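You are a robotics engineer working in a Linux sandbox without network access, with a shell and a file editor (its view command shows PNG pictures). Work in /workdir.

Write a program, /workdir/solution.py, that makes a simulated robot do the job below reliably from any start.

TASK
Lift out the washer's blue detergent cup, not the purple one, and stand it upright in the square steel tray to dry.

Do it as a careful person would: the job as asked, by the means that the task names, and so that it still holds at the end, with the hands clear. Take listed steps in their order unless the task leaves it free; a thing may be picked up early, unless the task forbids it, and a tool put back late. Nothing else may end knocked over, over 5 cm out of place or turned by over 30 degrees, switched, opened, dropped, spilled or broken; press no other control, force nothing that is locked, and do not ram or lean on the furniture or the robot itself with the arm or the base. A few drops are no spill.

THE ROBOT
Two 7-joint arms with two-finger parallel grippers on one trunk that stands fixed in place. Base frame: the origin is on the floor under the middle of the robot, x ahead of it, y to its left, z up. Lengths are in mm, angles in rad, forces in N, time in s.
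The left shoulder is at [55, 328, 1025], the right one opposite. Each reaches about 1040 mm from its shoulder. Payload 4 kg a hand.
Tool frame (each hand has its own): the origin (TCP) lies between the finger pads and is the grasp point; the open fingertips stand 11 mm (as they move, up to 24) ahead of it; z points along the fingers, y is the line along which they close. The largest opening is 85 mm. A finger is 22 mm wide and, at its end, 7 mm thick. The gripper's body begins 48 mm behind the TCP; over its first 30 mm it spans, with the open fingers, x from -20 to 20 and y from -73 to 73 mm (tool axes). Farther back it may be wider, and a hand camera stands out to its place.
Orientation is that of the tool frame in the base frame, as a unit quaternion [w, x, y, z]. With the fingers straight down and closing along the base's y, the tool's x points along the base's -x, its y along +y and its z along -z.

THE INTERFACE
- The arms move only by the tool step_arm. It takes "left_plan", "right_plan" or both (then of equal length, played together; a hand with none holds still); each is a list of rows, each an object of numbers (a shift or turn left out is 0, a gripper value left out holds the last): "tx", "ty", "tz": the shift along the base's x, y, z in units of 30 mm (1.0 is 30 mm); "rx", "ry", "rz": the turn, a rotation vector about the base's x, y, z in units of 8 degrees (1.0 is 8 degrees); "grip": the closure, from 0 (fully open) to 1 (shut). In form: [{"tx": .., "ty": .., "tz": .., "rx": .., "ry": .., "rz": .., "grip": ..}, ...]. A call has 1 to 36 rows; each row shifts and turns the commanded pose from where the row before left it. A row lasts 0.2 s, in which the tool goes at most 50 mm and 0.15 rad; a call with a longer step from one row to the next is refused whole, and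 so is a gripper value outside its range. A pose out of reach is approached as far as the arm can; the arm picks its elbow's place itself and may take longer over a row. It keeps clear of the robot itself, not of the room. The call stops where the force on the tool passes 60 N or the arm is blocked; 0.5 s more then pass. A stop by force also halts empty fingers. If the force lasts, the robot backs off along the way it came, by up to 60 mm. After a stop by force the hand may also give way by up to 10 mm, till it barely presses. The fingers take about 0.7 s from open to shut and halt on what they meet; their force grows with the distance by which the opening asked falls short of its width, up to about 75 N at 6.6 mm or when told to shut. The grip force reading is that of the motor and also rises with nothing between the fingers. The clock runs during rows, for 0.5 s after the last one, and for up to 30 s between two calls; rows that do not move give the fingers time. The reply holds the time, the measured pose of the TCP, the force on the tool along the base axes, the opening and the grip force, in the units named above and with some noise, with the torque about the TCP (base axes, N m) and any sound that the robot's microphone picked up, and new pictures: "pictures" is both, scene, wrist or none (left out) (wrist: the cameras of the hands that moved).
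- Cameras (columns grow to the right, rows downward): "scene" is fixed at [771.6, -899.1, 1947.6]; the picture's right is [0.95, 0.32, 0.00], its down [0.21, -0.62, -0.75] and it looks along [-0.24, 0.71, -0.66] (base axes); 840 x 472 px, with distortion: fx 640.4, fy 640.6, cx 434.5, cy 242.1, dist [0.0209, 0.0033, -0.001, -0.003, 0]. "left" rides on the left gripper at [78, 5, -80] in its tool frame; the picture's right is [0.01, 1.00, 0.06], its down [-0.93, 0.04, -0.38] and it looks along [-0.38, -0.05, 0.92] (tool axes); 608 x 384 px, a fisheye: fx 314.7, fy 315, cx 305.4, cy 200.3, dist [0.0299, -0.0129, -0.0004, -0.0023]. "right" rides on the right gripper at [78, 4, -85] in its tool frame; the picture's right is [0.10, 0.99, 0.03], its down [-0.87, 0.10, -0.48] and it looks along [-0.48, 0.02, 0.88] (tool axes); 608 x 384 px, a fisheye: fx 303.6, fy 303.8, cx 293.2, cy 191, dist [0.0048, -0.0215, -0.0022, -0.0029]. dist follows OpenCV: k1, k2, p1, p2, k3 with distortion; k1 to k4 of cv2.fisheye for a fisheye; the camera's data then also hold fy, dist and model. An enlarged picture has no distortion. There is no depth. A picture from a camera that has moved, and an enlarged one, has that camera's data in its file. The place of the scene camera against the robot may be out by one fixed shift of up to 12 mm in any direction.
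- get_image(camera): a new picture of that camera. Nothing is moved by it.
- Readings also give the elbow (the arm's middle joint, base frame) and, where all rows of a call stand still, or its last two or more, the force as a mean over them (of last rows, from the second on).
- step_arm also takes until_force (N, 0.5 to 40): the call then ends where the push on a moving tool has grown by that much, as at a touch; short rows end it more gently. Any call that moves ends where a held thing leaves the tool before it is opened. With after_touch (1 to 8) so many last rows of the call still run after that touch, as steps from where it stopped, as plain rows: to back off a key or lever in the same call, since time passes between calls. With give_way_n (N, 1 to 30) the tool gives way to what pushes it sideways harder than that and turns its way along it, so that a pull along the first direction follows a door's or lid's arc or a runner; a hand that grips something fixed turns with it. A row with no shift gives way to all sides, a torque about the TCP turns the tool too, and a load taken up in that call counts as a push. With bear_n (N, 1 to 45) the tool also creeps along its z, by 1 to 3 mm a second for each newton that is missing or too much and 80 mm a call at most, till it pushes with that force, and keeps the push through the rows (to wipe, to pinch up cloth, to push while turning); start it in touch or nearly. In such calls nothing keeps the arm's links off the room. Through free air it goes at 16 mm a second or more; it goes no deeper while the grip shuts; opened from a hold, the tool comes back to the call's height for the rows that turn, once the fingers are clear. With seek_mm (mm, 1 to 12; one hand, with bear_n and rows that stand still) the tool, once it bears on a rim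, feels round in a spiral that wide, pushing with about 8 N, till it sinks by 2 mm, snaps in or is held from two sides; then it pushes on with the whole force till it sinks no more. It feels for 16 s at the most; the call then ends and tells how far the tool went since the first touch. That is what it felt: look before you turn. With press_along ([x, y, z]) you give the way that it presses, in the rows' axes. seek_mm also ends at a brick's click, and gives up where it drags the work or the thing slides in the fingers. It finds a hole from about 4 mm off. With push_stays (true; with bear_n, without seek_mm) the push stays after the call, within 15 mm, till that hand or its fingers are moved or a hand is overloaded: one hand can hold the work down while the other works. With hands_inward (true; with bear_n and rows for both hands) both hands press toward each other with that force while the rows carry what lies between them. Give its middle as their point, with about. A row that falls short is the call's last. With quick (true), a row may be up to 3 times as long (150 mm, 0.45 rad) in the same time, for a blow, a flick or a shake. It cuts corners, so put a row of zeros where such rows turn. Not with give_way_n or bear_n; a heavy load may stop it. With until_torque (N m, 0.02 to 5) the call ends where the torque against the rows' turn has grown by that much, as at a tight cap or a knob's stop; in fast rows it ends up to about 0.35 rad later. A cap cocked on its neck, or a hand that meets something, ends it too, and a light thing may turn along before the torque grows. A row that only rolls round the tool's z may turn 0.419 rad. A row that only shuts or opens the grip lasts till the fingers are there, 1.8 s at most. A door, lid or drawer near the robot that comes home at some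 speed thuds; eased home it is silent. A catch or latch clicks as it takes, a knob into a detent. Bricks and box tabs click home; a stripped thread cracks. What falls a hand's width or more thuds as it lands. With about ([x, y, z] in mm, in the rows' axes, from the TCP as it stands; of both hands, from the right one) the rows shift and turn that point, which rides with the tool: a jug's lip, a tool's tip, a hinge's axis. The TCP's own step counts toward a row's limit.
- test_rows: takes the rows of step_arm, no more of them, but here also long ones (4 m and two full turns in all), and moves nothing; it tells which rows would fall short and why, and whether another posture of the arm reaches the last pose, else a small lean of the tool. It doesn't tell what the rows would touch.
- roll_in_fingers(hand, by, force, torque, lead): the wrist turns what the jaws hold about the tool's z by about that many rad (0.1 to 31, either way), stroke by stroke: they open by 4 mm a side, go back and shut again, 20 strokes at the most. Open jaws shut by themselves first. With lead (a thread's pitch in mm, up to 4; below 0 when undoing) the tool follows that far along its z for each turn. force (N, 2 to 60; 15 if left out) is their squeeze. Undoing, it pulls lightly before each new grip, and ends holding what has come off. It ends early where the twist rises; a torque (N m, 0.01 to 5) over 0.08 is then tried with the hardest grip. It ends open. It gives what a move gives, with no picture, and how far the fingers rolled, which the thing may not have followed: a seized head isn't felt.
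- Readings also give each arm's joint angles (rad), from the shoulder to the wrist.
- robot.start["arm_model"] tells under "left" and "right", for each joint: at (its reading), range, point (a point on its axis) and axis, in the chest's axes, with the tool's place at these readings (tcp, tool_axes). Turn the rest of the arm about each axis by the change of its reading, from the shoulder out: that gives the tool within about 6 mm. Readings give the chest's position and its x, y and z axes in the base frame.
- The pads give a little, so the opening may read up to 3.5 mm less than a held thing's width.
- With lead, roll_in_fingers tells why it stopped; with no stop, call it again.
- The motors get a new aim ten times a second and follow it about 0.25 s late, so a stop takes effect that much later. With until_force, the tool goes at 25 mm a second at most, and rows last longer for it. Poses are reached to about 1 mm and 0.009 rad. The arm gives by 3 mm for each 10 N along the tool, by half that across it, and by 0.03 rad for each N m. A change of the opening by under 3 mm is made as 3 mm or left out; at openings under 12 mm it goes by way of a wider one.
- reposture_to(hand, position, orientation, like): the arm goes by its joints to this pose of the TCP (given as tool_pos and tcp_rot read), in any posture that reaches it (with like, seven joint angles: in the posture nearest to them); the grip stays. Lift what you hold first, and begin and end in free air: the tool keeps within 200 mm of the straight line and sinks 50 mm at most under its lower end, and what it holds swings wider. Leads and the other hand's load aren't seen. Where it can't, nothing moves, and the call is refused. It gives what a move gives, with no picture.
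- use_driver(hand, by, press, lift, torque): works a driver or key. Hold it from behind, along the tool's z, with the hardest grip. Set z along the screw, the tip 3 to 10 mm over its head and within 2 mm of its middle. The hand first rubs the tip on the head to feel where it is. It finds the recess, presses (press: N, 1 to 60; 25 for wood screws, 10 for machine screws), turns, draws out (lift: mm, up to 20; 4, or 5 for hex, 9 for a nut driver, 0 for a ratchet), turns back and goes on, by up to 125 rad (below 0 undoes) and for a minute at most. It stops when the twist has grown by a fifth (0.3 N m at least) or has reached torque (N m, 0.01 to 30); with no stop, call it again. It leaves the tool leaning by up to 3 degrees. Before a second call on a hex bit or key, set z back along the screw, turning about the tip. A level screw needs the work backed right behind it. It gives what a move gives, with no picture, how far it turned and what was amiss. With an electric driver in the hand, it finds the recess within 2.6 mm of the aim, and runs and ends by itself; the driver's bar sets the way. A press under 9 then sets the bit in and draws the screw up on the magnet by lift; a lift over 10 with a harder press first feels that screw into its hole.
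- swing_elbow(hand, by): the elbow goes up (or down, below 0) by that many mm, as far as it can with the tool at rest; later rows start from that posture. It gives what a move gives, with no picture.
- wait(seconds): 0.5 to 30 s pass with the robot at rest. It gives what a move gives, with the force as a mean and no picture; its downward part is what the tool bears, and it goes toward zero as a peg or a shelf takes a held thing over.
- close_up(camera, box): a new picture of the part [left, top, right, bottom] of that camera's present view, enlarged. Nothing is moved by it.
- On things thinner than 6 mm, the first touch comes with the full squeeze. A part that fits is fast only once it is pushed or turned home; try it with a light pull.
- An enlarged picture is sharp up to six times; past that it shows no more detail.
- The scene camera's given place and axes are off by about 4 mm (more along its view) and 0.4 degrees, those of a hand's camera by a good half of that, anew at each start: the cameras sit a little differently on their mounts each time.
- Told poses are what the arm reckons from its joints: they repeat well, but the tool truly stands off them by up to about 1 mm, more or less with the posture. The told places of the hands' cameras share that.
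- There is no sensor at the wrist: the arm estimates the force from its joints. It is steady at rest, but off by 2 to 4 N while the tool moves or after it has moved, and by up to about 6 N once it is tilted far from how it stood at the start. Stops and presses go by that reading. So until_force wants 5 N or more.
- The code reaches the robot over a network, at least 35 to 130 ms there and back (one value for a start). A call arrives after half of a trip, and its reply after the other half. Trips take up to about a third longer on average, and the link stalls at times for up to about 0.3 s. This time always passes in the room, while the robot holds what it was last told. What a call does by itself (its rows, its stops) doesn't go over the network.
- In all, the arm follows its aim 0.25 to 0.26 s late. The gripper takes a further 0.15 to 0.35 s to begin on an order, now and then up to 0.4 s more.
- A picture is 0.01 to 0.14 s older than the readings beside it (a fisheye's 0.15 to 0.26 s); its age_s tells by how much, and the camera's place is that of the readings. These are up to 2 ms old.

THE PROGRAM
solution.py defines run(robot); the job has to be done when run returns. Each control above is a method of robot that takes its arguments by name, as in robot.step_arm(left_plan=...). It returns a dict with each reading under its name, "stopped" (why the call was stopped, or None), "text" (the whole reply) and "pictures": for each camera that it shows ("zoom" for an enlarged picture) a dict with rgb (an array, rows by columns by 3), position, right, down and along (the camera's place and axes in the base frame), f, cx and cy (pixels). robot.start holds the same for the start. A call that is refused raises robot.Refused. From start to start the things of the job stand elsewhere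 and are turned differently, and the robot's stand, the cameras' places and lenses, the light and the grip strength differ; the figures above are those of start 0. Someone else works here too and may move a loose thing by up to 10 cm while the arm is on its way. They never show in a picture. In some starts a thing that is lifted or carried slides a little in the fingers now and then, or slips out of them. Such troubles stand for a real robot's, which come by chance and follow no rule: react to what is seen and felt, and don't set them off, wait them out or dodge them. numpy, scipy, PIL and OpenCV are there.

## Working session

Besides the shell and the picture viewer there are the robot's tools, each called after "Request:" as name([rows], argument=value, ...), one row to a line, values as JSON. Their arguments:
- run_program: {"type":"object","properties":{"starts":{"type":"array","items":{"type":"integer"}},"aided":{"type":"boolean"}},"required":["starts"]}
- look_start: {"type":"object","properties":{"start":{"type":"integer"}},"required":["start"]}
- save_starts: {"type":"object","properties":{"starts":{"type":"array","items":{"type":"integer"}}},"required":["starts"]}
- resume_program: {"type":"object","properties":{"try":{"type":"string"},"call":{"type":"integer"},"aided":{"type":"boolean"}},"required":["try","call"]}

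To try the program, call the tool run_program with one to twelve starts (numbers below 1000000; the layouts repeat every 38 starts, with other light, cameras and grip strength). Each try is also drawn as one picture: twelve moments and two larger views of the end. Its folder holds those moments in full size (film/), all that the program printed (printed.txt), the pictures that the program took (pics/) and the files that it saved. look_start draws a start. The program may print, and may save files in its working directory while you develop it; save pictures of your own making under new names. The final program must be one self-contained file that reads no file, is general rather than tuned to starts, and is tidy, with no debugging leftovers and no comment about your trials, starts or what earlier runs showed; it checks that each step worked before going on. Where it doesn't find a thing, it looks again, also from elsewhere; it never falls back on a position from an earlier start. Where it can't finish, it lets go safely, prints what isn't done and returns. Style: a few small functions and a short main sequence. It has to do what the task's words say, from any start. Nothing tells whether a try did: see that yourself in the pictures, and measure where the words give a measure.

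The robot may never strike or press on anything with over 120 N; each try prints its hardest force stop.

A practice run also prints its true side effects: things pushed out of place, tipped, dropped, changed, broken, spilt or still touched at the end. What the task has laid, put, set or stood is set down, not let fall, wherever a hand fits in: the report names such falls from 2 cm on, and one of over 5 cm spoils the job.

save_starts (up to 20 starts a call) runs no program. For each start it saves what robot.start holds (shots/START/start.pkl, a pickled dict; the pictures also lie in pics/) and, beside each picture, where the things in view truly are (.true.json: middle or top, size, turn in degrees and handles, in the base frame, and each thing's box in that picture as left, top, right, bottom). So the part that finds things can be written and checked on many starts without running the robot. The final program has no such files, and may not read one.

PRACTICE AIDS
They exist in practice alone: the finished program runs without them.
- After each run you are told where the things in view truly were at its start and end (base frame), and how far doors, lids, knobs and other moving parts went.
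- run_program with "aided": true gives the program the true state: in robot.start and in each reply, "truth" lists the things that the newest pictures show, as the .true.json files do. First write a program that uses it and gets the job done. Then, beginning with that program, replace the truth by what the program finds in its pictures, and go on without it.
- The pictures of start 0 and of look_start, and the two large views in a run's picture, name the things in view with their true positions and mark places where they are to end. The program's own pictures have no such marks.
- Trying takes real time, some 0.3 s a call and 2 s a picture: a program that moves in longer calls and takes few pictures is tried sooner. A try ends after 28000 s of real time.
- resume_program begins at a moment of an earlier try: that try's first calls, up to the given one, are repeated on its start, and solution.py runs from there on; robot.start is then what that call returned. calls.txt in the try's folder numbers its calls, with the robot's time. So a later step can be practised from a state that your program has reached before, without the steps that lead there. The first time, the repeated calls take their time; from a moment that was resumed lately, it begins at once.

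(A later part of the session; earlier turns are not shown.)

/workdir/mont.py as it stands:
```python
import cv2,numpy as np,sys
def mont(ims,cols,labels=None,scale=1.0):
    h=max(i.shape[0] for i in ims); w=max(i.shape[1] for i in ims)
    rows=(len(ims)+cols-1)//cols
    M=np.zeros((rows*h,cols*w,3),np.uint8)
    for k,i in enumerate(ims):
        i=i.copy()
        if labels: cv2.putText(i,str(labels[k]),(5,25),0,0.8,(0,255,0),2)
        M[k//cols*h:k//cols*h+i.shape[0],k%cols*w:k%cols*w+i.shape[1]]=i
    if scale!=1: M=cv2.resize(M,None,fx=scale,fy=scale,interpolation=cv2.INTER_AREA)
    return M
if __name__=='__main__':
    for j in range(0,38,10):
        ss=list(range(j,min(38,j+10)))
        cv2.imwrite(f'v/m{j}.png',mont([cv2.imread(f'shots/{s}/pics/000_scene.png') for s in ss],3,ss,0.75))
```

View /workdir/v/a.png

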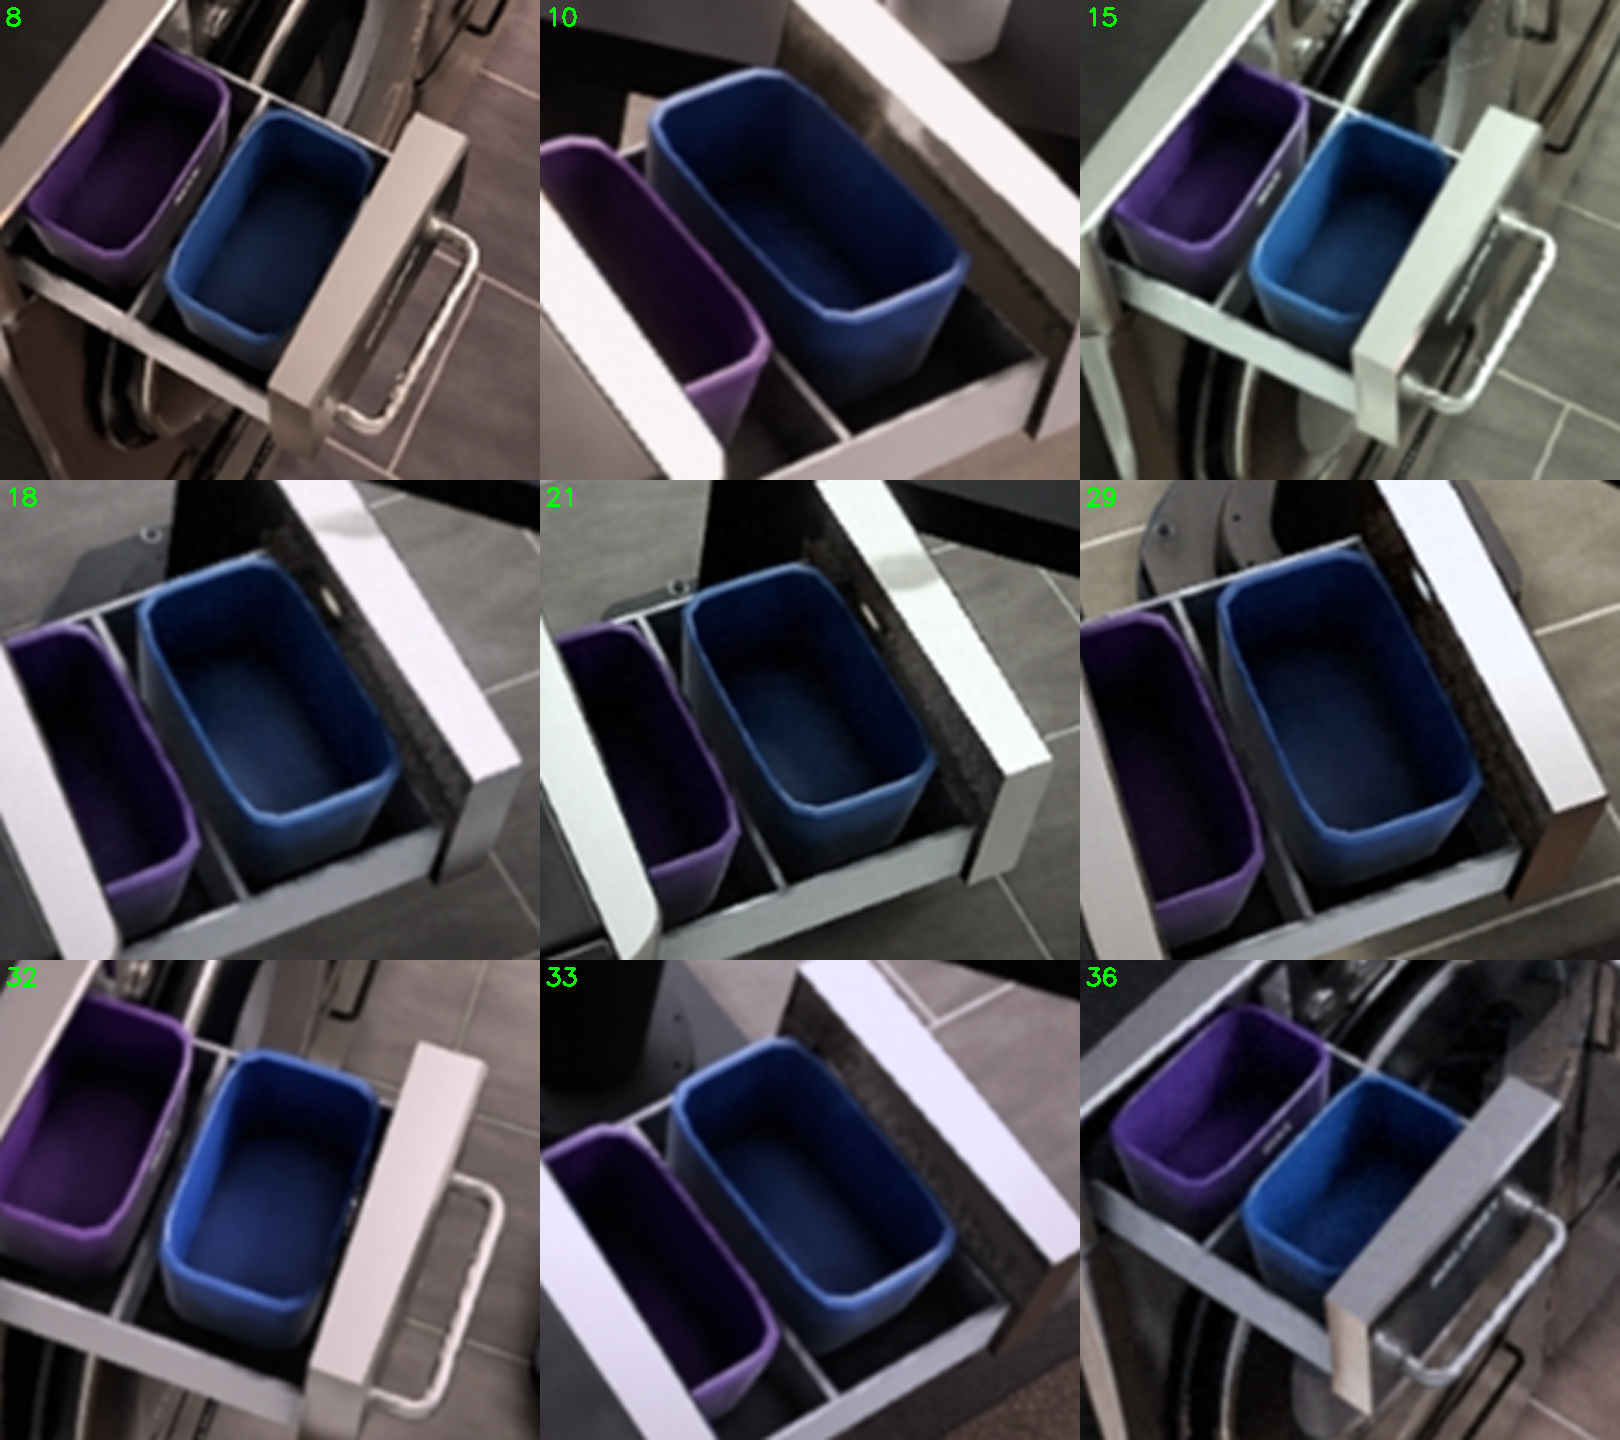

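```bash
cd /workdir; cat > reach.py <<'E'
import json,numpy as np
def truth(s):
    t={}
    for c in ('scene','left','right'):
        for x in json.load(open(f'shots/{s}/pics/000_{c}.true.json'))['things']: t[x['name']]=x
    return t
def maxth(S,p,az,D=725):
    best=None
    for th in range(0,91):
        a=np.radians(th)
        d=az if az is not None else (p-S)[:2]/np.linalg.norm((p-S)[:2])
        w=p-309.5*np.r_[d*np.cos(a),-np.sin(a)]
        if np.linalg.norm(w-S)<D: best=th
    return best
if __name__=='__main__':
  for s in range(38):
    t=truth(s);c=t['detergent cup'];tr=t['steel tray']
    y=np.radians(c['yaw']);u=np.array([np.cos(y),np.sin(y)]);n=np.array([-u[1],u[0]])
    C=np.array(c['centre'][:2]);T=np.array(tr['centre'][:2]);zt=c['foot_top_z'][1];zp=tr['foot_top_z'][0]+70
    R=np.array([60,-330,1025.]);L=np.array([60,330,1025.])
    dr=t.get('washer dispenser drawer',{})
    print(s,'tray uv',np.round([(T-C)@u,(T-C)@n]),'dz',tr['foot_top_z'][0]-zt,'Rsh',np.round([(R[:2]-C)@u,(R[:2]-C)@n]),'Lsh',np.round([(L[:2]-C)@u,(L[:2]-C)@n]),
      'R long',maxth(R,np.r_[C+40*n+10*u,zt],-u),'end',maxth(R,np.r_[C+65*u,zt],n),'place',maxth(R,np.r_[T,zp],None),
      '| L long',maxth(L,np.r_[C+40*n+10*u,zt],-u),maxth(L,np.r_[C+40*n-10*u,zt],u),'end',maxth(L,np.r_[C+65*u,zt],n),'place',maxth(L,np.r_[T,zp],None),dr.get('now'))
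  print([truth(s).get('washer dispenser drawer') for s in (8,19,24)])
E
python3 reach.py
```

```text
0 tray uv [449. 311.] dz 42.0 Rsh [ 764. -167.] Lsh [ 331. -665.] R long 41 end None place 53 | L long None None end 49 place None None
1 tray uv [199. 298.] dz 42.0 Rsh [ 860. -163.] Lsh [ 393. -629.] R long 26 end None place 25 | L long 2 None end 48 place None 210.2
2 tray uv [433. 357.] dz 42.0 Rsh [ 838. -230.] Lsh [ 318. -636.] R long 26 end None place 38 | L long 2 None end 54 place None 201.1
3 tray uv [194. 332.] dz 42.0 Rsh [ 743. -122.] Lsh [ 337. -643.] R long 47 end None place 38 | L long None None end 52 place None 199.9
4 tray uv [187. 440.] dz 42.0 Rsh [ 811. -133.] Lsh [ 361. -616.] R long 37 end None place 19 | L long 10 None end 54 place None 215.0
5 tray uv [409. 373.] dz 41.0 Rsh [ 870. -253.] Lsh [ 336. -641.] R long 18 end None place 30 | L long 0 None end 53 place None 209.7
6 tray uv [255. 477.] dz 42.0 Rsh [ 781. -143.] Lsh [ 314. -610.] R long 41 end None place 25 | L long 14 None end 58 place None 195.1
7 tray uv [155. 214.] dz 42.0 Rsh [ 802. -182.] Lsh [ 328. -640.] R long 34 end None place 31 | L long None None end 52 place 14 193.8
8 tray uv [293. 360.] dz 42.0 Rsh [ 838. -128.] Lsh [ 363. -586.] R long 32 end None place 35 | L long 20 None end 57 place None 199.0
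9 tray uv [374. 256.] dz 42.0 Rsh [ 825. -217.] Lsh [ 313. -632.] R long 28 end None place 43 | L long 2 None end 54 place 10 195.6
10 tray uv [332. 433.] dz 41.0 Rsh [ 901. -153.] Lsh [ 442. -627.] R long 20 end None place 25 | L long 1 None end 45 place None None
11 tray uv [ 65. 248.] dz 42.0 Rsh [ 601. -100.] Lsh [ 566. -759.] R long 67 end 47 place 46 | L long None None end 3 place None 195.7
12 tray uv [117. 248.] dz 42.0 Rsh [ 859. -196.] Lsh [ 346. -612.] R long 26 end None place 18 | L long 14 None end 57 place 13 200.9
13 tray uv [194. 366.] dz 42.0 Rsh [ 830. -143.] Lsh [ 406. -649.] R long 32 end None place 23 | L long None None end 45 place None None
14 tray uv [236. 355.] dz 42.0 Rsh [ 854. -154.] Lsh [ 439. -667.] R long 28 end None place 26 | L long None None end 39 place None None
15 tray uv [228. 343.] dz 42.0 Rsh [ 798. -212.] Lsh [ 307. -653.] R long 32 end None place 26 | L long None None end 51 place None 192.1
16 tray uv [137. 443.] dz 41.0 Rsh [843. -67.] Lsh [ 474. -614.] R long 33 end None place 14 | L long 3 None end 41 place None None
17 tray uv [262. 288.] dz 42.0 Rsh [ 802. -124.] Lsh [ 377. -630.] R long 39 end None place 43 | L long 5 None end 51 place 5 215.0
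18 tray uv [199. 290.] dz 42.0 Rsh [ 842. -161.] Lsh [ 383. -635.] R long 31 end None place 29 | L long 1 None end 50 place None 197.5
19 tray uv [227. 248.] dz 42.0 Rsh [ 481. -451.] Lsh [-178. -497.] R long 45 end 59 place 34 | L long None 50 end 73 place 19 201.5
20 tray uv [346. 382.] dz 42.0 Rsh [ 867. -126.] Lsh [ 443. -631.] R long 28 end None place 36 | L long None None end 44 place None None
21 tray uv [287. 336.] dz 41.0 Rsh [ 821. -150.] Lsh [ 379. -640.] R long 35 end None place 38 | L long 0 None end 50 place None 198.7
22 tray uv [408. 297.] dz 42.0 Rsh [ 609. -426.] Lsh [ -51. -414.] R long 35 end 37 place 32 | L long 56 84 end 90 place 18 206.6
23 tray uv [ 95. 305.] dz 41.0 Rsh [ 921. -394.] Lsh [ 261. -406.] R long None end None place None | L long 75 None end 90 place 36 196.8
24 tray uv [ 53. 269.] dz 42.0 Rsh [ 340. -507.] Lsh [-320. -530.] R long 42 end 68 place 21 | L long None 37 end 54 place 12 205.3
25 tray uv [202. 239.] dz 42.0 Rsh [ 774. -128.] Lsh [ 368. -648.] R long 41 end None place 40 | L long None None end 47 place 7 None
26 tray uv [245. 358.] dz 42.0 Rsh [ 810. -197.] Lsh [ 305. -621.] R long 34 end None place 28 | L long 9 None end 58 place None 215.0
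27 tray uv [121. 220.] dz 42.0 Rsh [ 822. -113.] Lsh [ 355. -580.] R long 35 end None place 29 | L long 22 None end 58 place 21 206.0
28 tray uv [206. 407.] dz 42.0 Rsh [ 997. -461.] Lsh [ 339. -403.] R long None end None place None | L long 68 None end 86 place 24 209.6
29 tray uv [169. 259.] dz 42.0 Rsh [ 899. -192.] Lsh [ 379. -599.] R long 18 end None place 18 | L long 17 None end 55 place 14 197.8
30 tray uv [370. 182.] dz 42.0 Rsh [ 799. -149.] Lsh [ 340. -623.] R long 37 end None place 56 | L long 6 None end 53 place 25 198.4
31 tray uv [351. 415.] dz 42.0 Rsh [ 816. -149.] Lsh [ 296. -556.] R long 36 end None place 36 | L long 33 None end 67 place None 203.8
32 tray uv [103. 328.] dz 42.0 Rsh [ 806. -175.] Lsh [ 308. -608.] R long 34 end None place 16 | L long 13 None end 58 place None 202.2
33 tray uv [282. 408.] dz 42.0 Rsh [ 877. -205.] Lsh [ 364. -620.] R long 21 end None place 18 | L long 8 None end 53 place None 207.4
34 tray uv [ 44. 263.] dz 41.0 Rsh [ 590. -120.] Lsh [ 590. -780.] R long 66 end 49 place 42 | L long None None end None place None 204.1
35 tray uv [ 86. 347.] dz 42.0 Rsh [ 588. -134.] Lsh [ 611. -793.] R long 66 end 53 place 39 | L long None None end None place None 205.8
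36 tray uv [136. 295.] dz 42.0 Rsh [ 820. -109.] Lsh [ 378. -599.] R long 36 end None place 27 | L long 16 None end 54 place 3 208.2
37 tray uv [206. 348.] dz 42.0 Rsh [ 887. -181.] Lsh [ 374. -597.] R long 20 end None place 15 | L long 15 None end 53 place None 195.0
[{'name': 'washer dispenser drawer', 'centre': [712.0, 205.0, 1244.0], 'handles': [[657.0, 260.0, 1230.0]], 'moves': 'slides', 'axis': [-0.72, 0.69, 0.0], 'now': 199.0, 'shut_open': [0.0, 215.0]}, {'name': 'washer dispenser drawer', 'centre': [513.0, 106.0, 1240.0], 'handles': [[435.0, 112.0, 1226.0]], 'moves': 'slides', 'axis': [-1.0, 0.07, 0.0], 'now': 201.5, 'shut_open': [0.0, 215.0]}, {'name': 'washer dispenser drawer', 'centre': [549.0, -7.0, 1247.0], 'handles': [[471.0, -4.0, 1233.0]], 'moves': 'slides', 'axis': [-1.0, 0.03, 0.0], 'now': 205.3, 'shut_open': [0.0, 215.0]}]
```

```bash
cd /workdir; python3 -c "
import pickle,json,numpy as np
np.set_printoptions(precision=2,suppress=True,linewidth=200)
seen={}
for s in range(38):
    d=pickle.load(open(f'shots/{s}/start.pkl','rb'))
    for h in ('left','right'):
        m=d['arm_model'][h]
        k=(h,tuple(np.round(np.array(m['at'])/0.15).astype(int)[:3]),m['axis'][0][2])
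        if k not in seen:
            seen[k]=[]
            print(s,h,np.array(m['at']),np.array(m['range'])[:,0],np.array(m['range'])[:,1],'ax0',m['axis'][0],'ax1',m['axis'][1],'elbow',m['point'][3])
        seen[k].append(s)
for k,v in seen.items(): print(k[0],v)
"
python3 -c "
import cv2
from mont import mont
ss=[1,2,5,11,19,22,23,24,34]
cv2.imwrite('v/a.png',mont([cv2.imread(f'shots/{s}/pics/000_'+('left' if s in (22,23) else 'right')+'.png') for s in ss],3,ss))
"
```

```text
0 left [-1.91 -0.37 -1.34  1.57 -0.36  1.65 -2.59] [-3.05 -2.2  -3.05  0.03 -3.05 -2.04 -3.05] [3.05 2.2  3.05 2.53 3.05 2.04 3.05] ax0 [0.0, 0.0, -1.0] ax1 [-0.9434, -0.3316, 0.0] elbow [103.0, 176.5, 389.6]
0 right [ 1.52  0.24  1.9   1.62 -0.23  1.6  -2.76] [-3.05 -2.2  -3.05  0.03 -3.05 -2.04 -3.05] [3.05 2.2  3.05 2.53 3.05 2.04 3.05] ax0 [0.0, 0.0, 1.0] ax1 [-0.9986, 0.0536, 0.0] elbow [79.5, -224.9, 407.2]
1 left [ 1.9  -0.58  1.16  1.62  0.54  1.75  2.43] [-3.05 -2.2  -3.05  0.03 -3.05 -2.04 -3.05] [3.05 2.2  3.05 2.53 3.05 2.04 3.05] ax0 [0.0, 0.0, -1.0] ax1 [0.9451, -0.3268, 0.0] elbow [142.5, 540.5, 355.0]
1 right [ 0.19 -0.   -0.03  1.6  -0.    1.55  2.91] [-3.05 -2.2  -3.05  0.03 -3.05 -2.04 -3.05] [3.05 2.2  3.05 2.53 3.05 2.04 3.05] ax0 [0.0, 0.0, 1.0] ax1 [-0.1936, 0.9811, 0.0] elbow [59.3, -335.6, 420.8]
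2 right [ 2.04 -0.73  1.05  1.62  0.65  1.87  2.24] [-3.05 -2.2  -3.05  0.03 -3.05 -2.04 -3.05] [3.05 2.2  3.05 2.53 3.05 2.04 3.05] ax0 [0.0, 0.0, 1.0] ax1 [-0.8922, -0.4517, 0.0] elbow [193.0, -573.7, 316.3]
5 right [-0.32  0.43 -0.93  1.21  0.34  1.65  2.61] [-3.05 -2.2  -3.05  0.03 -3.05 -2.04 -3.05] [3.05 2.2  3.05 2.53 3.05 2.04 3.05] ax0 [0.0, 0.0, 1.0] ax1 [0.3146, 0.9492, 0.0] elbow [218.3, -390.8, 385.2]
7 left [ 1.79 -0.44  1.25  1.62  0.42  1.66  2.61] [-3.05 -2.2  -3.05  0.03 -3.05 -2.04 -3.05] [3.05 2.2  3.05 2.53 3.05 2.04 3.05] ax0 [0.0, 0.0, -1.0] ax1 [0.977, -0.2134, 0.0] elbow [106.9, 499.3, 382.5]
15 left [ 1.4   0.36  1.93  1.62 -0.33  1.65 -2.61] [-3.05 -2.2  -3.05  0.03 -3.05 -2.04 -3.05] [3.05 2.2  3.05 2.53 3.05 2.04 3.05] ax0 [0.0, 0.0, -1.0] ax1 [0.9853, 0.1709, 0.0] elbow [99.8, 182.5, 392.3]
16 left [-1.17  0.53 -1.85  1.57  0.51  1.71  2.5 ] [-3.05 -2.2  -3.05  0.03 -3.05 -2.04 -3.05] [3.05 2.2  3.05 2.53 3.05 2.04 3.05] ax0 [0.0, 0.0, -1.0] ax1 [-0.9212, 0.3891, 0.0] elbow [128.3, 526.5, 366.0]
22 left [ 0.2   0.37  0.89  1.25 -0.29  1.65 -2.51] [-3.05 -2.2  -3.05  0.03 -3.05 -2.04 -3.05] [3.05 2.2  3.05 2.53 3.05 2.04 3.05] ax0 [0.0, 0.0, -1.0] ax1 [0.2003, 0.9797, 0.0] elbow [214.9, 306.2, 390.6]
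24 left [-1.87 -0.3  -1.41  1.57 -0.3   1.62 -2.68] [-3.05 -2.2  -3.05  0.03 -3.05 -2.04 -3.05] [3.05 2.2  3.05 2.53 3.05 2.04 3.05] ax0 [0.0, 0.0, -1.0] ax1 [-0.9543, -0.2988, 0.0] elbow [88.9, 201.8, 399.9]
31 left [ 1.96 -0.65  1.11  1.62  0.59  1.8   2.35] [-3.05 -2.2  -3.05  0.03 -3.05 -2.04 -3.05] [3.05 2.2  3.05 2.53 3.05 2.04 3.05] ax0 [0.0, 0.0, -1.0] ax1 [0.9238, -0.3828, 0.0] elbow [163.9, 557.5, 338.5]
left [0]
right [0, 7, 11, 15, 16, 20, 34, 35]
left [1, 2, 3, 4, 5, 6, 8, 9, 10, 11, 12, 13, 14, 17, 18, 19, 20, 21, 23, 25, 26, 27, 28, 29, 30, 32, 33, 34, 35, 36, 37]
right [1, 3, 4, 6, 8, 10, 12, 13, 17, 18, 21, 25, 27, 29, 30, 31, 32, 36, 37]
right [2, 9, 19, 22, 23, 24, 26, 28]
right [5, 14, 33]
left [7]
left [15]
left [16]
left [22]
left [24]
left [31]
```

View /workdir/v/a.png

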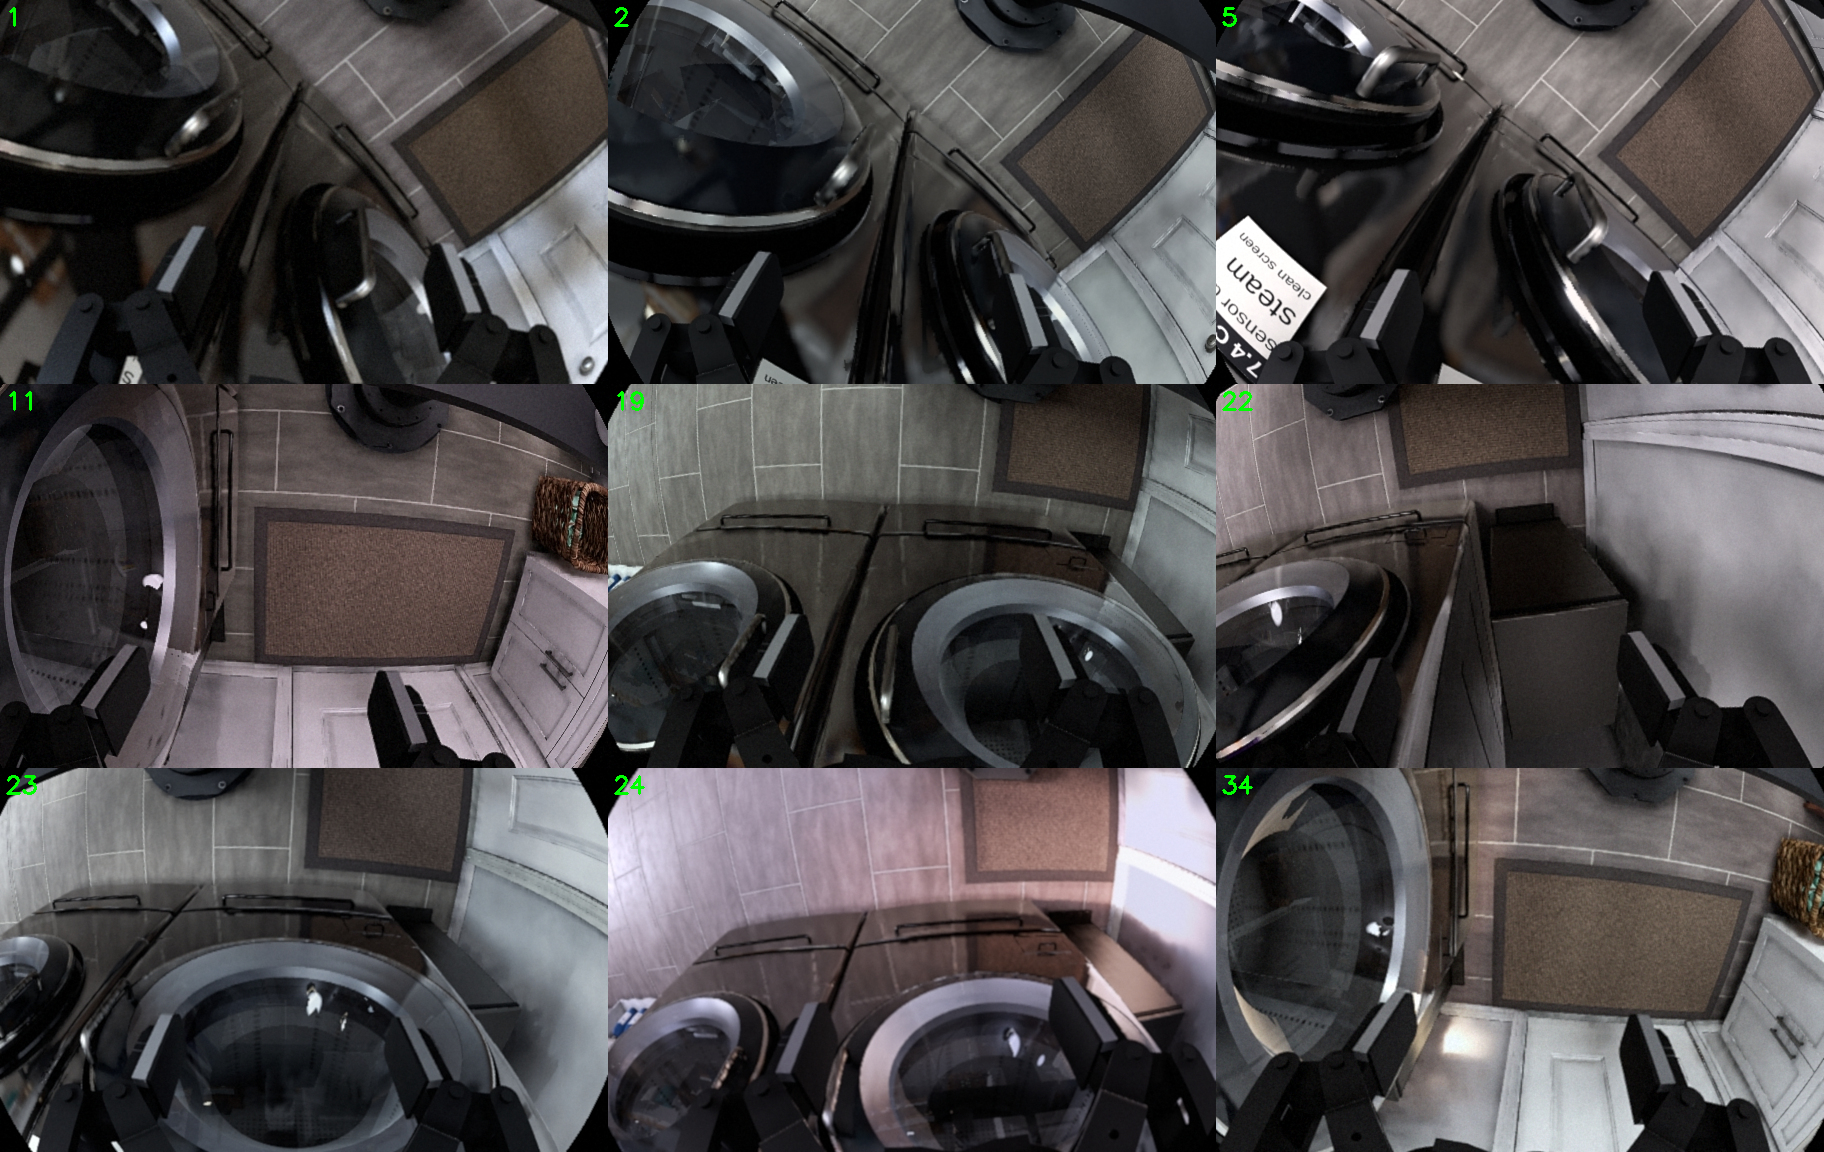

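```bash
cd /workdir; cat > base.py <<'E'
import pickle
import numpy as np, cv2
from scipy.spatial.transform import Rotation as Rot
np.set_printoptions(precision=2, suppress=True, linewidth=200)
UP = np.array([0., 0., 1.])

def flat(a):
    return np.array([np.cos(a), np.sin(a), 0.])

def tool_frame(heading, pitch):
    z = flat(heading) * np.cos(pitch) - UP * np.sin(pitch)
    x = flat(heading) * np.sin(pitch) + UP * np.cos(pitch)
    return np.column_stack([x, np.cross(z, x), z])

class Arm:
    def __init__(self, robot, side, start=None):
        self.robot, self.side = robot, side
        self.last = start or robot.start
        m = self.last['arm_model'][side]
        chest = np.array(self.last['chest position'])
        self.at, self.limits = np.array(m['at']), np.array(m['range'])
        self.points = np.vstack([m['point'], m['tcp']]) + chest
        self.axes, self.tool = np.array(m['axis']), np.array(m['tool_axes']).T
        self.shoulder = np.r_[self.points[0, :2], self.points[1, 2]]
    def read(self, k): return np.array(self.last[f'{self.side}_{k}'])
    @property
    def pos(self): return self.read('tool_pos')
    @property
    def rot(self): return Rot.from_quat(np.roll(self.read('tcp_rot'), -1)).as_matrix()
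    def fk(self, q):
        R, pts, axes = np.eye(3), [self.points[0]], []
        turns = Rot.from_rotvec(self.axes * (q - self.at)[:, None]).as_matrix()
        for i in range(7):
            axes.append(R @ self.axes[i])
            R = R @ turns[i]
            pts.append(pts[-1] + R @ (self.points[i + 1] - self.points[i]))
        return np.array(pts), np.array(axes), R @ self.tool
    def ik(self, pos, rot):
        d = pos - 310 * rot[:, 2] - self.shoulder
        q = np.array([np.arctan2(d[1], d[0]) * self.axes[0, 2], .4, 0, 1., 0, .7, 0])
        free = [0, 1, 3, 4, 5, 6]
        for _ in range(60):
            pts, axes, R = self.fk(q)
            e = np.r_[(pos - pts[-1]) / 300, Rot.from_matrix(rot @ R.T).as_rotvec()]
            if np.linalg.norm(e) < 1e-3: return q
            J = np.c_[np.cross(axes, pts[-1] - pts[:-1]) / 300, axes][free].T
            dq = J.T @ np.linalg.solve(J @ J.T + 1e-3 * np.eye(6), e)
            q[free] += dq / max(1, np.abs(dq).max() / .3)
            q = np.clip(q, self.limits[:, 0] + .1, self.limits[:, 1] - .1)
        return None
    def log(self, tag):
        print(tag, 't', self.last['t'], 'pos', self.pos, 'q', self.read('joint angles'), 'el', self.read('elbow'), 'F', self.read('wrist_force'), 'gap', self.read('finger_gap'), self.read('gripper_force'), 'stop', self.last['stopped'])
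    def rows(self, rows, **kw):
        self.last = self.robot.step_arm(**{f'{self.side}_plan': rows}, **kw)
        self.log('rows')
    def move(self, pos, rot=None, step=35., grip=None, **kw):
        d = pos - self.pos
        w = np.zeros(3) if rot is None else Rot.from_matrix(rot @ self.rot.T).as_rotvec()
        n = int(np.clip(np.ceil(max(np.linalg.norm(d) / step, np.linalg.norm(w) / .11)), 1, 36))
        row = dict(zip(('tx', 'ty', 'tz', 'rx', 'ry', 'rz'), map(float, np.r_[d / 30, np.degrees(w) / 8] / n)))
        if grip is not None: row['grip'] = grip
        self.rows([row] * n, **kw)
        print('   err', self.pos - pos, '' if rot is None else np.degrees(Rot.from_matrix(rot @ self.rot.T).as_rotvec()))
    def swing(self, pos, rot):
        q = self.ik(pos, rot)
        print('ik', q)
        self.last = self.robot.reposture_to(hand=self.side, position=pos.tolist(), orientation=np.roll(Rot.from_matrix(rot).as_quat(), 1).tolist(), like=q.tolist())
        self.log('swing')

def things(r):
    t = r['truth']
    if isinstance(t, dict): t = t.get('things', t)
    return {x['name']: x for x in t}
E
cat base.py > solution.py; cat >> solution.py <<'E'

def run(robot):
    print(robot.start['truth'])
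    T = things(robot.start)
    c = T['detergent cup']; C = np.r_[c['centre'][:2], c['foot_top_z'][1]]; yaw = np.radians(c['yaw'])
    tr = T['steel tray']; TR = np.r_[tr['centre'][:2], tr['foot_top_z'][1]]
    u, n = flat(yaw), flat(yaw + np.pi / 2)
    a = Arm(robot, 'right')
    d = (a.pos - a.shoulder) * [1, 1, 0]
    a.move(a.shoulder + d / np.linalg.norm(d) * 190 + UP * 360)
    a.swing(C + 90 * u + 20 * n + 130 * UP, tool_frame(yaw + np.pi, np.radians(25)))
    r = robot.get_image(camera='right'); print(r['text'], r.keys())
    r = robot.close_up(camera='right', box=[150, 80, 450, 300]); print(r['text'], {k: v for k, v in r['pictures']['zoom'].items() if k != 'rgb'})
    robot.get_image(camera='scene')
    a.move(C + 20 * u + 40 * n + 70 * UP, tool_frame(yaw + np.pi, np.radians(35)), grip=0.8, pictures='both')
    print(a.last['text'])
    a.move(C + 150 * u + 40 * n + 10 * UP, tool_frame(yaw + np.pi, np.radians(10)), grip=0., pictures='both')
    robot.close_up(camera='right', box=[150, 50, 450, 270])
    a.move(C - 20 * u - 20 * n + 60 * UP, tool_frame(yaw + np.pi - .3, np.radians(30)), pictures='both')
    a.move(C + 90 * u + 20 * n + 160 * UP, tool_frame(yaw + np.pi, np.radians(20)))
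    h = np.arctan2(*(TR - a.shoulder)[1::-1])
    a.move(TR - 150 * flat(h) + 110 * UP, tool_frame(h, np.radians(20)), pictures='both')
    a.move(TR - 40 * flat(h) + 90 * UP, tool_frame(h, np.radians(20)), grip=0.95, pictures='both')
    p = a.last['pictures']['scene']; v = a.pos - 50 * a.rot[:, 2] - p['position']
    x, y = p['cx'] + p['f'] * (v @ p['right']) / (v @ p['along']), p['cy'] + p['f'] * (v @ p['down']) / (v @ p['along'])
    robot.close_up(camera='scene', box=[int(x - 120), int(y - 120), int(x + 120), int(y + 120)])
E
```

```text
(no output)
```

Request:
run_program(starts=[3], aided=true)

```text
start 3: the program ran to its end; ended at 24 s after 13 calls; force stops 0; side effects: none; picture: runs/003_start3/film.png
truly, at the start (base frame, mm): detergent cup middle [721.0, 31.0, 1239.0], turned -142.0 degrees; steel tray middle [773.0, -350.0, 1336.0], turned 161.0 degrees; washer program dial middle [441.0, -325.0, 1255.0], turned to 0.0 degrees (shut 0.0, open 280.0); washer door middle [622.0, -196.0, 890.0], turned to 0.0 degrees (shut 0.0, open 105.0); washer dispenser drawer middle [709.0, 59.0, 1239.0], slid to 199.9 (shut 0.0, open 215.0)
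truly, at the end (base frame, mm): detergent cup middle [721.0, 31.0, 1239.0], turned -142.0 degrees; steel tray middle [773.0, -350.0, 1336.0], turned 161.0 degrees; softener cup middle [784.0, -49.0, 1239.0], turned -142.0 degrees; washer dispenser drawer middle [709.0, 59.0, 1239.0], slid to 199.9 (shut 0.0, open 215.0)
truly, parts that move: washer program dial turns from 0 (shut) to 280 (open) degrees: 0 at the start, 0 to 0 on the way, 0 at the end; washer door turns from 0 (shut) to 105 (open) degrees: 0 at the start, 0 to 0 on the way, 0 at the end; washer dispenser drawer slides from 0 (shut) to 215 (open) mm: 199.9 at the start, 199.9 to 199.9 on the way, 199.9 at the end; washer power button slides from 0 (shut) to 2 (open) mm: -0 at the start, -0 to -0 on the way, -0 at the end; washer temperature button slides from 0 (shut) to 2 (open) mm: -0 at the start, -0 to -0 on the way, -0 at the end; washer spin speed button slides from 0 (shut) to 2 (open) mm: -0 at the start, -0 to -0 on the way, -0 at the end
0.24  0.    1.01 -0.45  0.84  0.48]
swing t 9.5 pos [ 662.5  -40.  1401.7] q [ 0.3   0.24  0.01  1.   -0.45  0.85  0.47] el [ 158.9 -304.1 1433. ] F [-0.4  2.  -0.8] gap 85.3 0.0 stop None
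taken dict_keys(['stopped', 'text', 'taken', 'truth', 'pictures'])
1.72 times; it has an f, cx and cy of its own {'position': array([ 632.3,  -68.1, 1509.1]), 'right': array([ 0.56, -0.83,  0.03]), 'down': array([-0.66, -0.47, -0.58]), 'along': array([ 0.5 ,  0.31, -0.81]), 'f': 502.4, 'cx': 333.3, 'cy': 325.0, 'age_s': 0.17}
rows t 11.4 pos [ 729.9  -12.5 1341.7] q [ 0.35  0.52  0.06  0.63 -0.36  1.08  0.36] el [ 259.  -263.  1389.9] F [ 0.1  1.7 -1.1] gap 17.3 0.1 stop None
   err [ 0.03  0.33 -0.3 ] [-0.26  0.1  -0.01]
t: 11.4
left_tool_pos: [373.8, 335.6, 1129.5]
left_tcp_rot: [0.0, -0.001, 1.0, 0.0]
left_wrist_force: [0.3, 0.9, -0.4]
left_wrist_torque: [-0.1, -0.02, -0.02]
left_finger_gap: 85.3
left_gripper_force: 0.1
left_joint angles: [1.902, -0.579, 1.162, 1.62, 0.536, 1.749, 2.435]
left_elbow: [142.0, 539.9, 1380.0]
right_tool_pos: [729.9, -12.5, 1341.7]
right_tcp_rot: [-0.152, 0.838, 0.288, 0.438]
right_wrist_force: [0.1, 1.7, -1.1]
right_wrist_torque: [-0.09, 0.04, 0.08]
right_finger_gap: 17.3
right_gripper_force: 0.1
right_joint angles: [0.351, 0.52, 0.059, 0.63, -0.36, 1.082, 0.361]
right_elbow: [259.0, -263.0, 1389.9]
right joints allow a turn about the tool's z of: [3.491, -2.793]
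chest position: [0.1, -0.0, 1024.7]
chest axes: [[1.0, 0.0, 0.0], [0.0, 1.0, 0.0], [0.0, 0.0, 1.0]]
rows t 14.4 pos [ 627.3  -92.7 1283.2] q [-0.28  0.11 -0.47  1.82 -1.83  0.47  2.01] el [  99.2 -347.  1443.1] F [-0.8  3.2 -1. ] gap 85.3 0.0 stop None
   err [-0.12  0.17  1.2 ] [ 0.2   0.12 -0.05]
rows t 17.8 pos [ 724.6   58.2 1331.6] q [ 0.86  0.54  0.6   0.76 -0.22  0.87 -0.1 ] el [ 208.  -167.9 1384. ] F [-0.4  0.7 -1.2] gap 85.3 0.1 stop None
   err [ 0.15 -0.87 -0.4 ] [ 0.06 -0.08  0.21]
rows t 19.5 pos [ 662.   -40.1 1432.1] q [ 0.47  0.22  0.28  1.03 -0.66  0.81  0.6 ] el [ 145.2 -293.1 1435. ] F [-1.3  2.9 -1.3] gap 85.3 0.0 stop None
   err [-0.39  0.07  0.1 ] [-0.02  0.17 -0.32]
rows t 21.9 pos [ 623.2 -346.5 1469. ] q [ 0.41 -0.05  0.41  1.2   0.05  0.77 -0.03] el [  45.1 -343.  1444.9] F [-1.   2.4 -2. ] gap 85.3 0.0 stop None
   err [ 0.14 -0.71  0.  ] [0.06 0.21 0.11]
rows t 23.8 pos [ 734.1 -348.4 1448.2] q [ 0.32  0.23  0.53  0.97 -0.28  0.76  0.15] el [ 155.8 -304.8 1434.2] F [ 0.8  3.  -1.7] gap 4.9 0.1 stop None
   err [ 1.08  0.48 -0.8 ] [-0.36 -0.2   0.1 ]
```

```bash
cd /workdir; ls runs/003_start3 runs/003_start3/*/; head -c 1800 runs/003_start3/printed.txt | tail -c 700; cat runs/003_start3/calls.txt | cut -c1-150; python3 -c "
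import cv2,glob
from mont import mont
fs=sorted(glob.glob('runs/003_start3/pics/*right.png')+glob.glob('runs/003_start3/pics/*zoom.png'))[1:]
print([(f,cv2.imread(f).shape) for f in fs])
r=[f for f in fs if 'right' in f]
cv2.imwrite('v/a.png',mont([cv2.imread(f) for f in r],3,[f[-13:] for f in r]))
r=[f for f in fs if 'zoom' in f]
cv2.imwrite('v/b.png',mont([cv2.imread(f) for f in r],3,[f[-13:] for f in r]))
"
```

```text
runs/003_start3:
calls.txt
film
film.png
pics
printed.txt
solution.py

runs/003_start3/film/:
00_0s.png
01_10s.png
02_10s.png
03_10s.png
04_11s.png
05_14s.png
06_14s.png
07_18s.png
08_22s.png
09_24s.png
10_24s.png
11_24s.png

runs/003_start3/pics/:
000_left.json
000_left.png
000_right.json
000_right.png
000_scene.json
000_scene.png
004_right.json
004_right.png
005_zoom.json
005_zoom.png
006_scene.json
006_scene.png
007_right.json
007_right.png
007_scene.json
007_scene.png
008_right.json
008_right.png
008_scene.json
008_scene.png
009_zoom.json
009_zoom.png
010_right.json
010_right.png
010_scene.json
010_scene.png
012_right.json
012_right.png
012_scene.json
012_scene.png
013_right.json
013_right.png
013_scene.json
013_scene.png
014_zoom.json
014_zoom.png
-105.  ] 
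ik [ 0.29  0.24  0.    1.01 -0.45  0.84  0.48]
swing t 9.5 pos [ 662.5  -40.  1401.7] q [ 0.3   0.24  0.01  1.   -0.45  0.85  0.47] el [ 158.9 -304.1 1433. ] F [-0.4  2.  -0.8] gap 85.3 0.0 stop None
taken dict_keys(['stopped', 'text', 'taken', 'truth', 'pictures'])
1.72 times; it has an f, cx and cy of its own {'position': array([ 632.3,  -68.1, 1509.1]), 'right': array([ 0.56, -0.83,  0.03]), 'down': array([-0.66, -0.47, -0.58]), 'along': array([ 0.5 ,  0.31, -0.81]), 'f': 502.4, 'cx': 333.3, 'cy': 325.0, 'age_s': 0.17}
rows t 11.4 pos [ 729.9  -12.5 1341.7] q [ 0.35  0.52  0.06  0.63 -0.36  1.08  0.36] el [ 259.  -263.  1389.9] F [ 0.1  1.7 -1.1] gap 17.3 0.1 stop None
   err [ 1 1.8 s step_arm
2 9.5 s reposture_to
3 9.6 s get_image
4 9.7 s close_up
5 9.7 s get_image
6 11.4 s step_arm
7 14.4 s step_arm
8 14.5 s close_up
9 17.8 s step_arm
10 19.5 s step_arm
11 21.9 s step_arm
12 23.8 s step_arm
13 23.9 s close_up
[('runs/003_start3/pics/004_right.png', (384, 608, 3)), ('runs/003_start3/pics/005_zoom.png', (608, 608, 3)), ('runs/003_start3/pics/007_right.png', (384, 608, 3)), ('runs/003_start3/pics/008_right.png', (384, 608, 3)), ('runs/003_start3/pics/009_zoom.png', (608, 608, 3)), ('runs/003_start3/pics/010_right.png', (384, 608, 3)), ('runs/003_start3/pics/012_right.png', (384, 608, 3)), ('runs/003_start3/pics/013_right.png', (384, 608, 3)), ('runs/003_start3/pics/014_zoom.png', (475, 840, 3))]
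```

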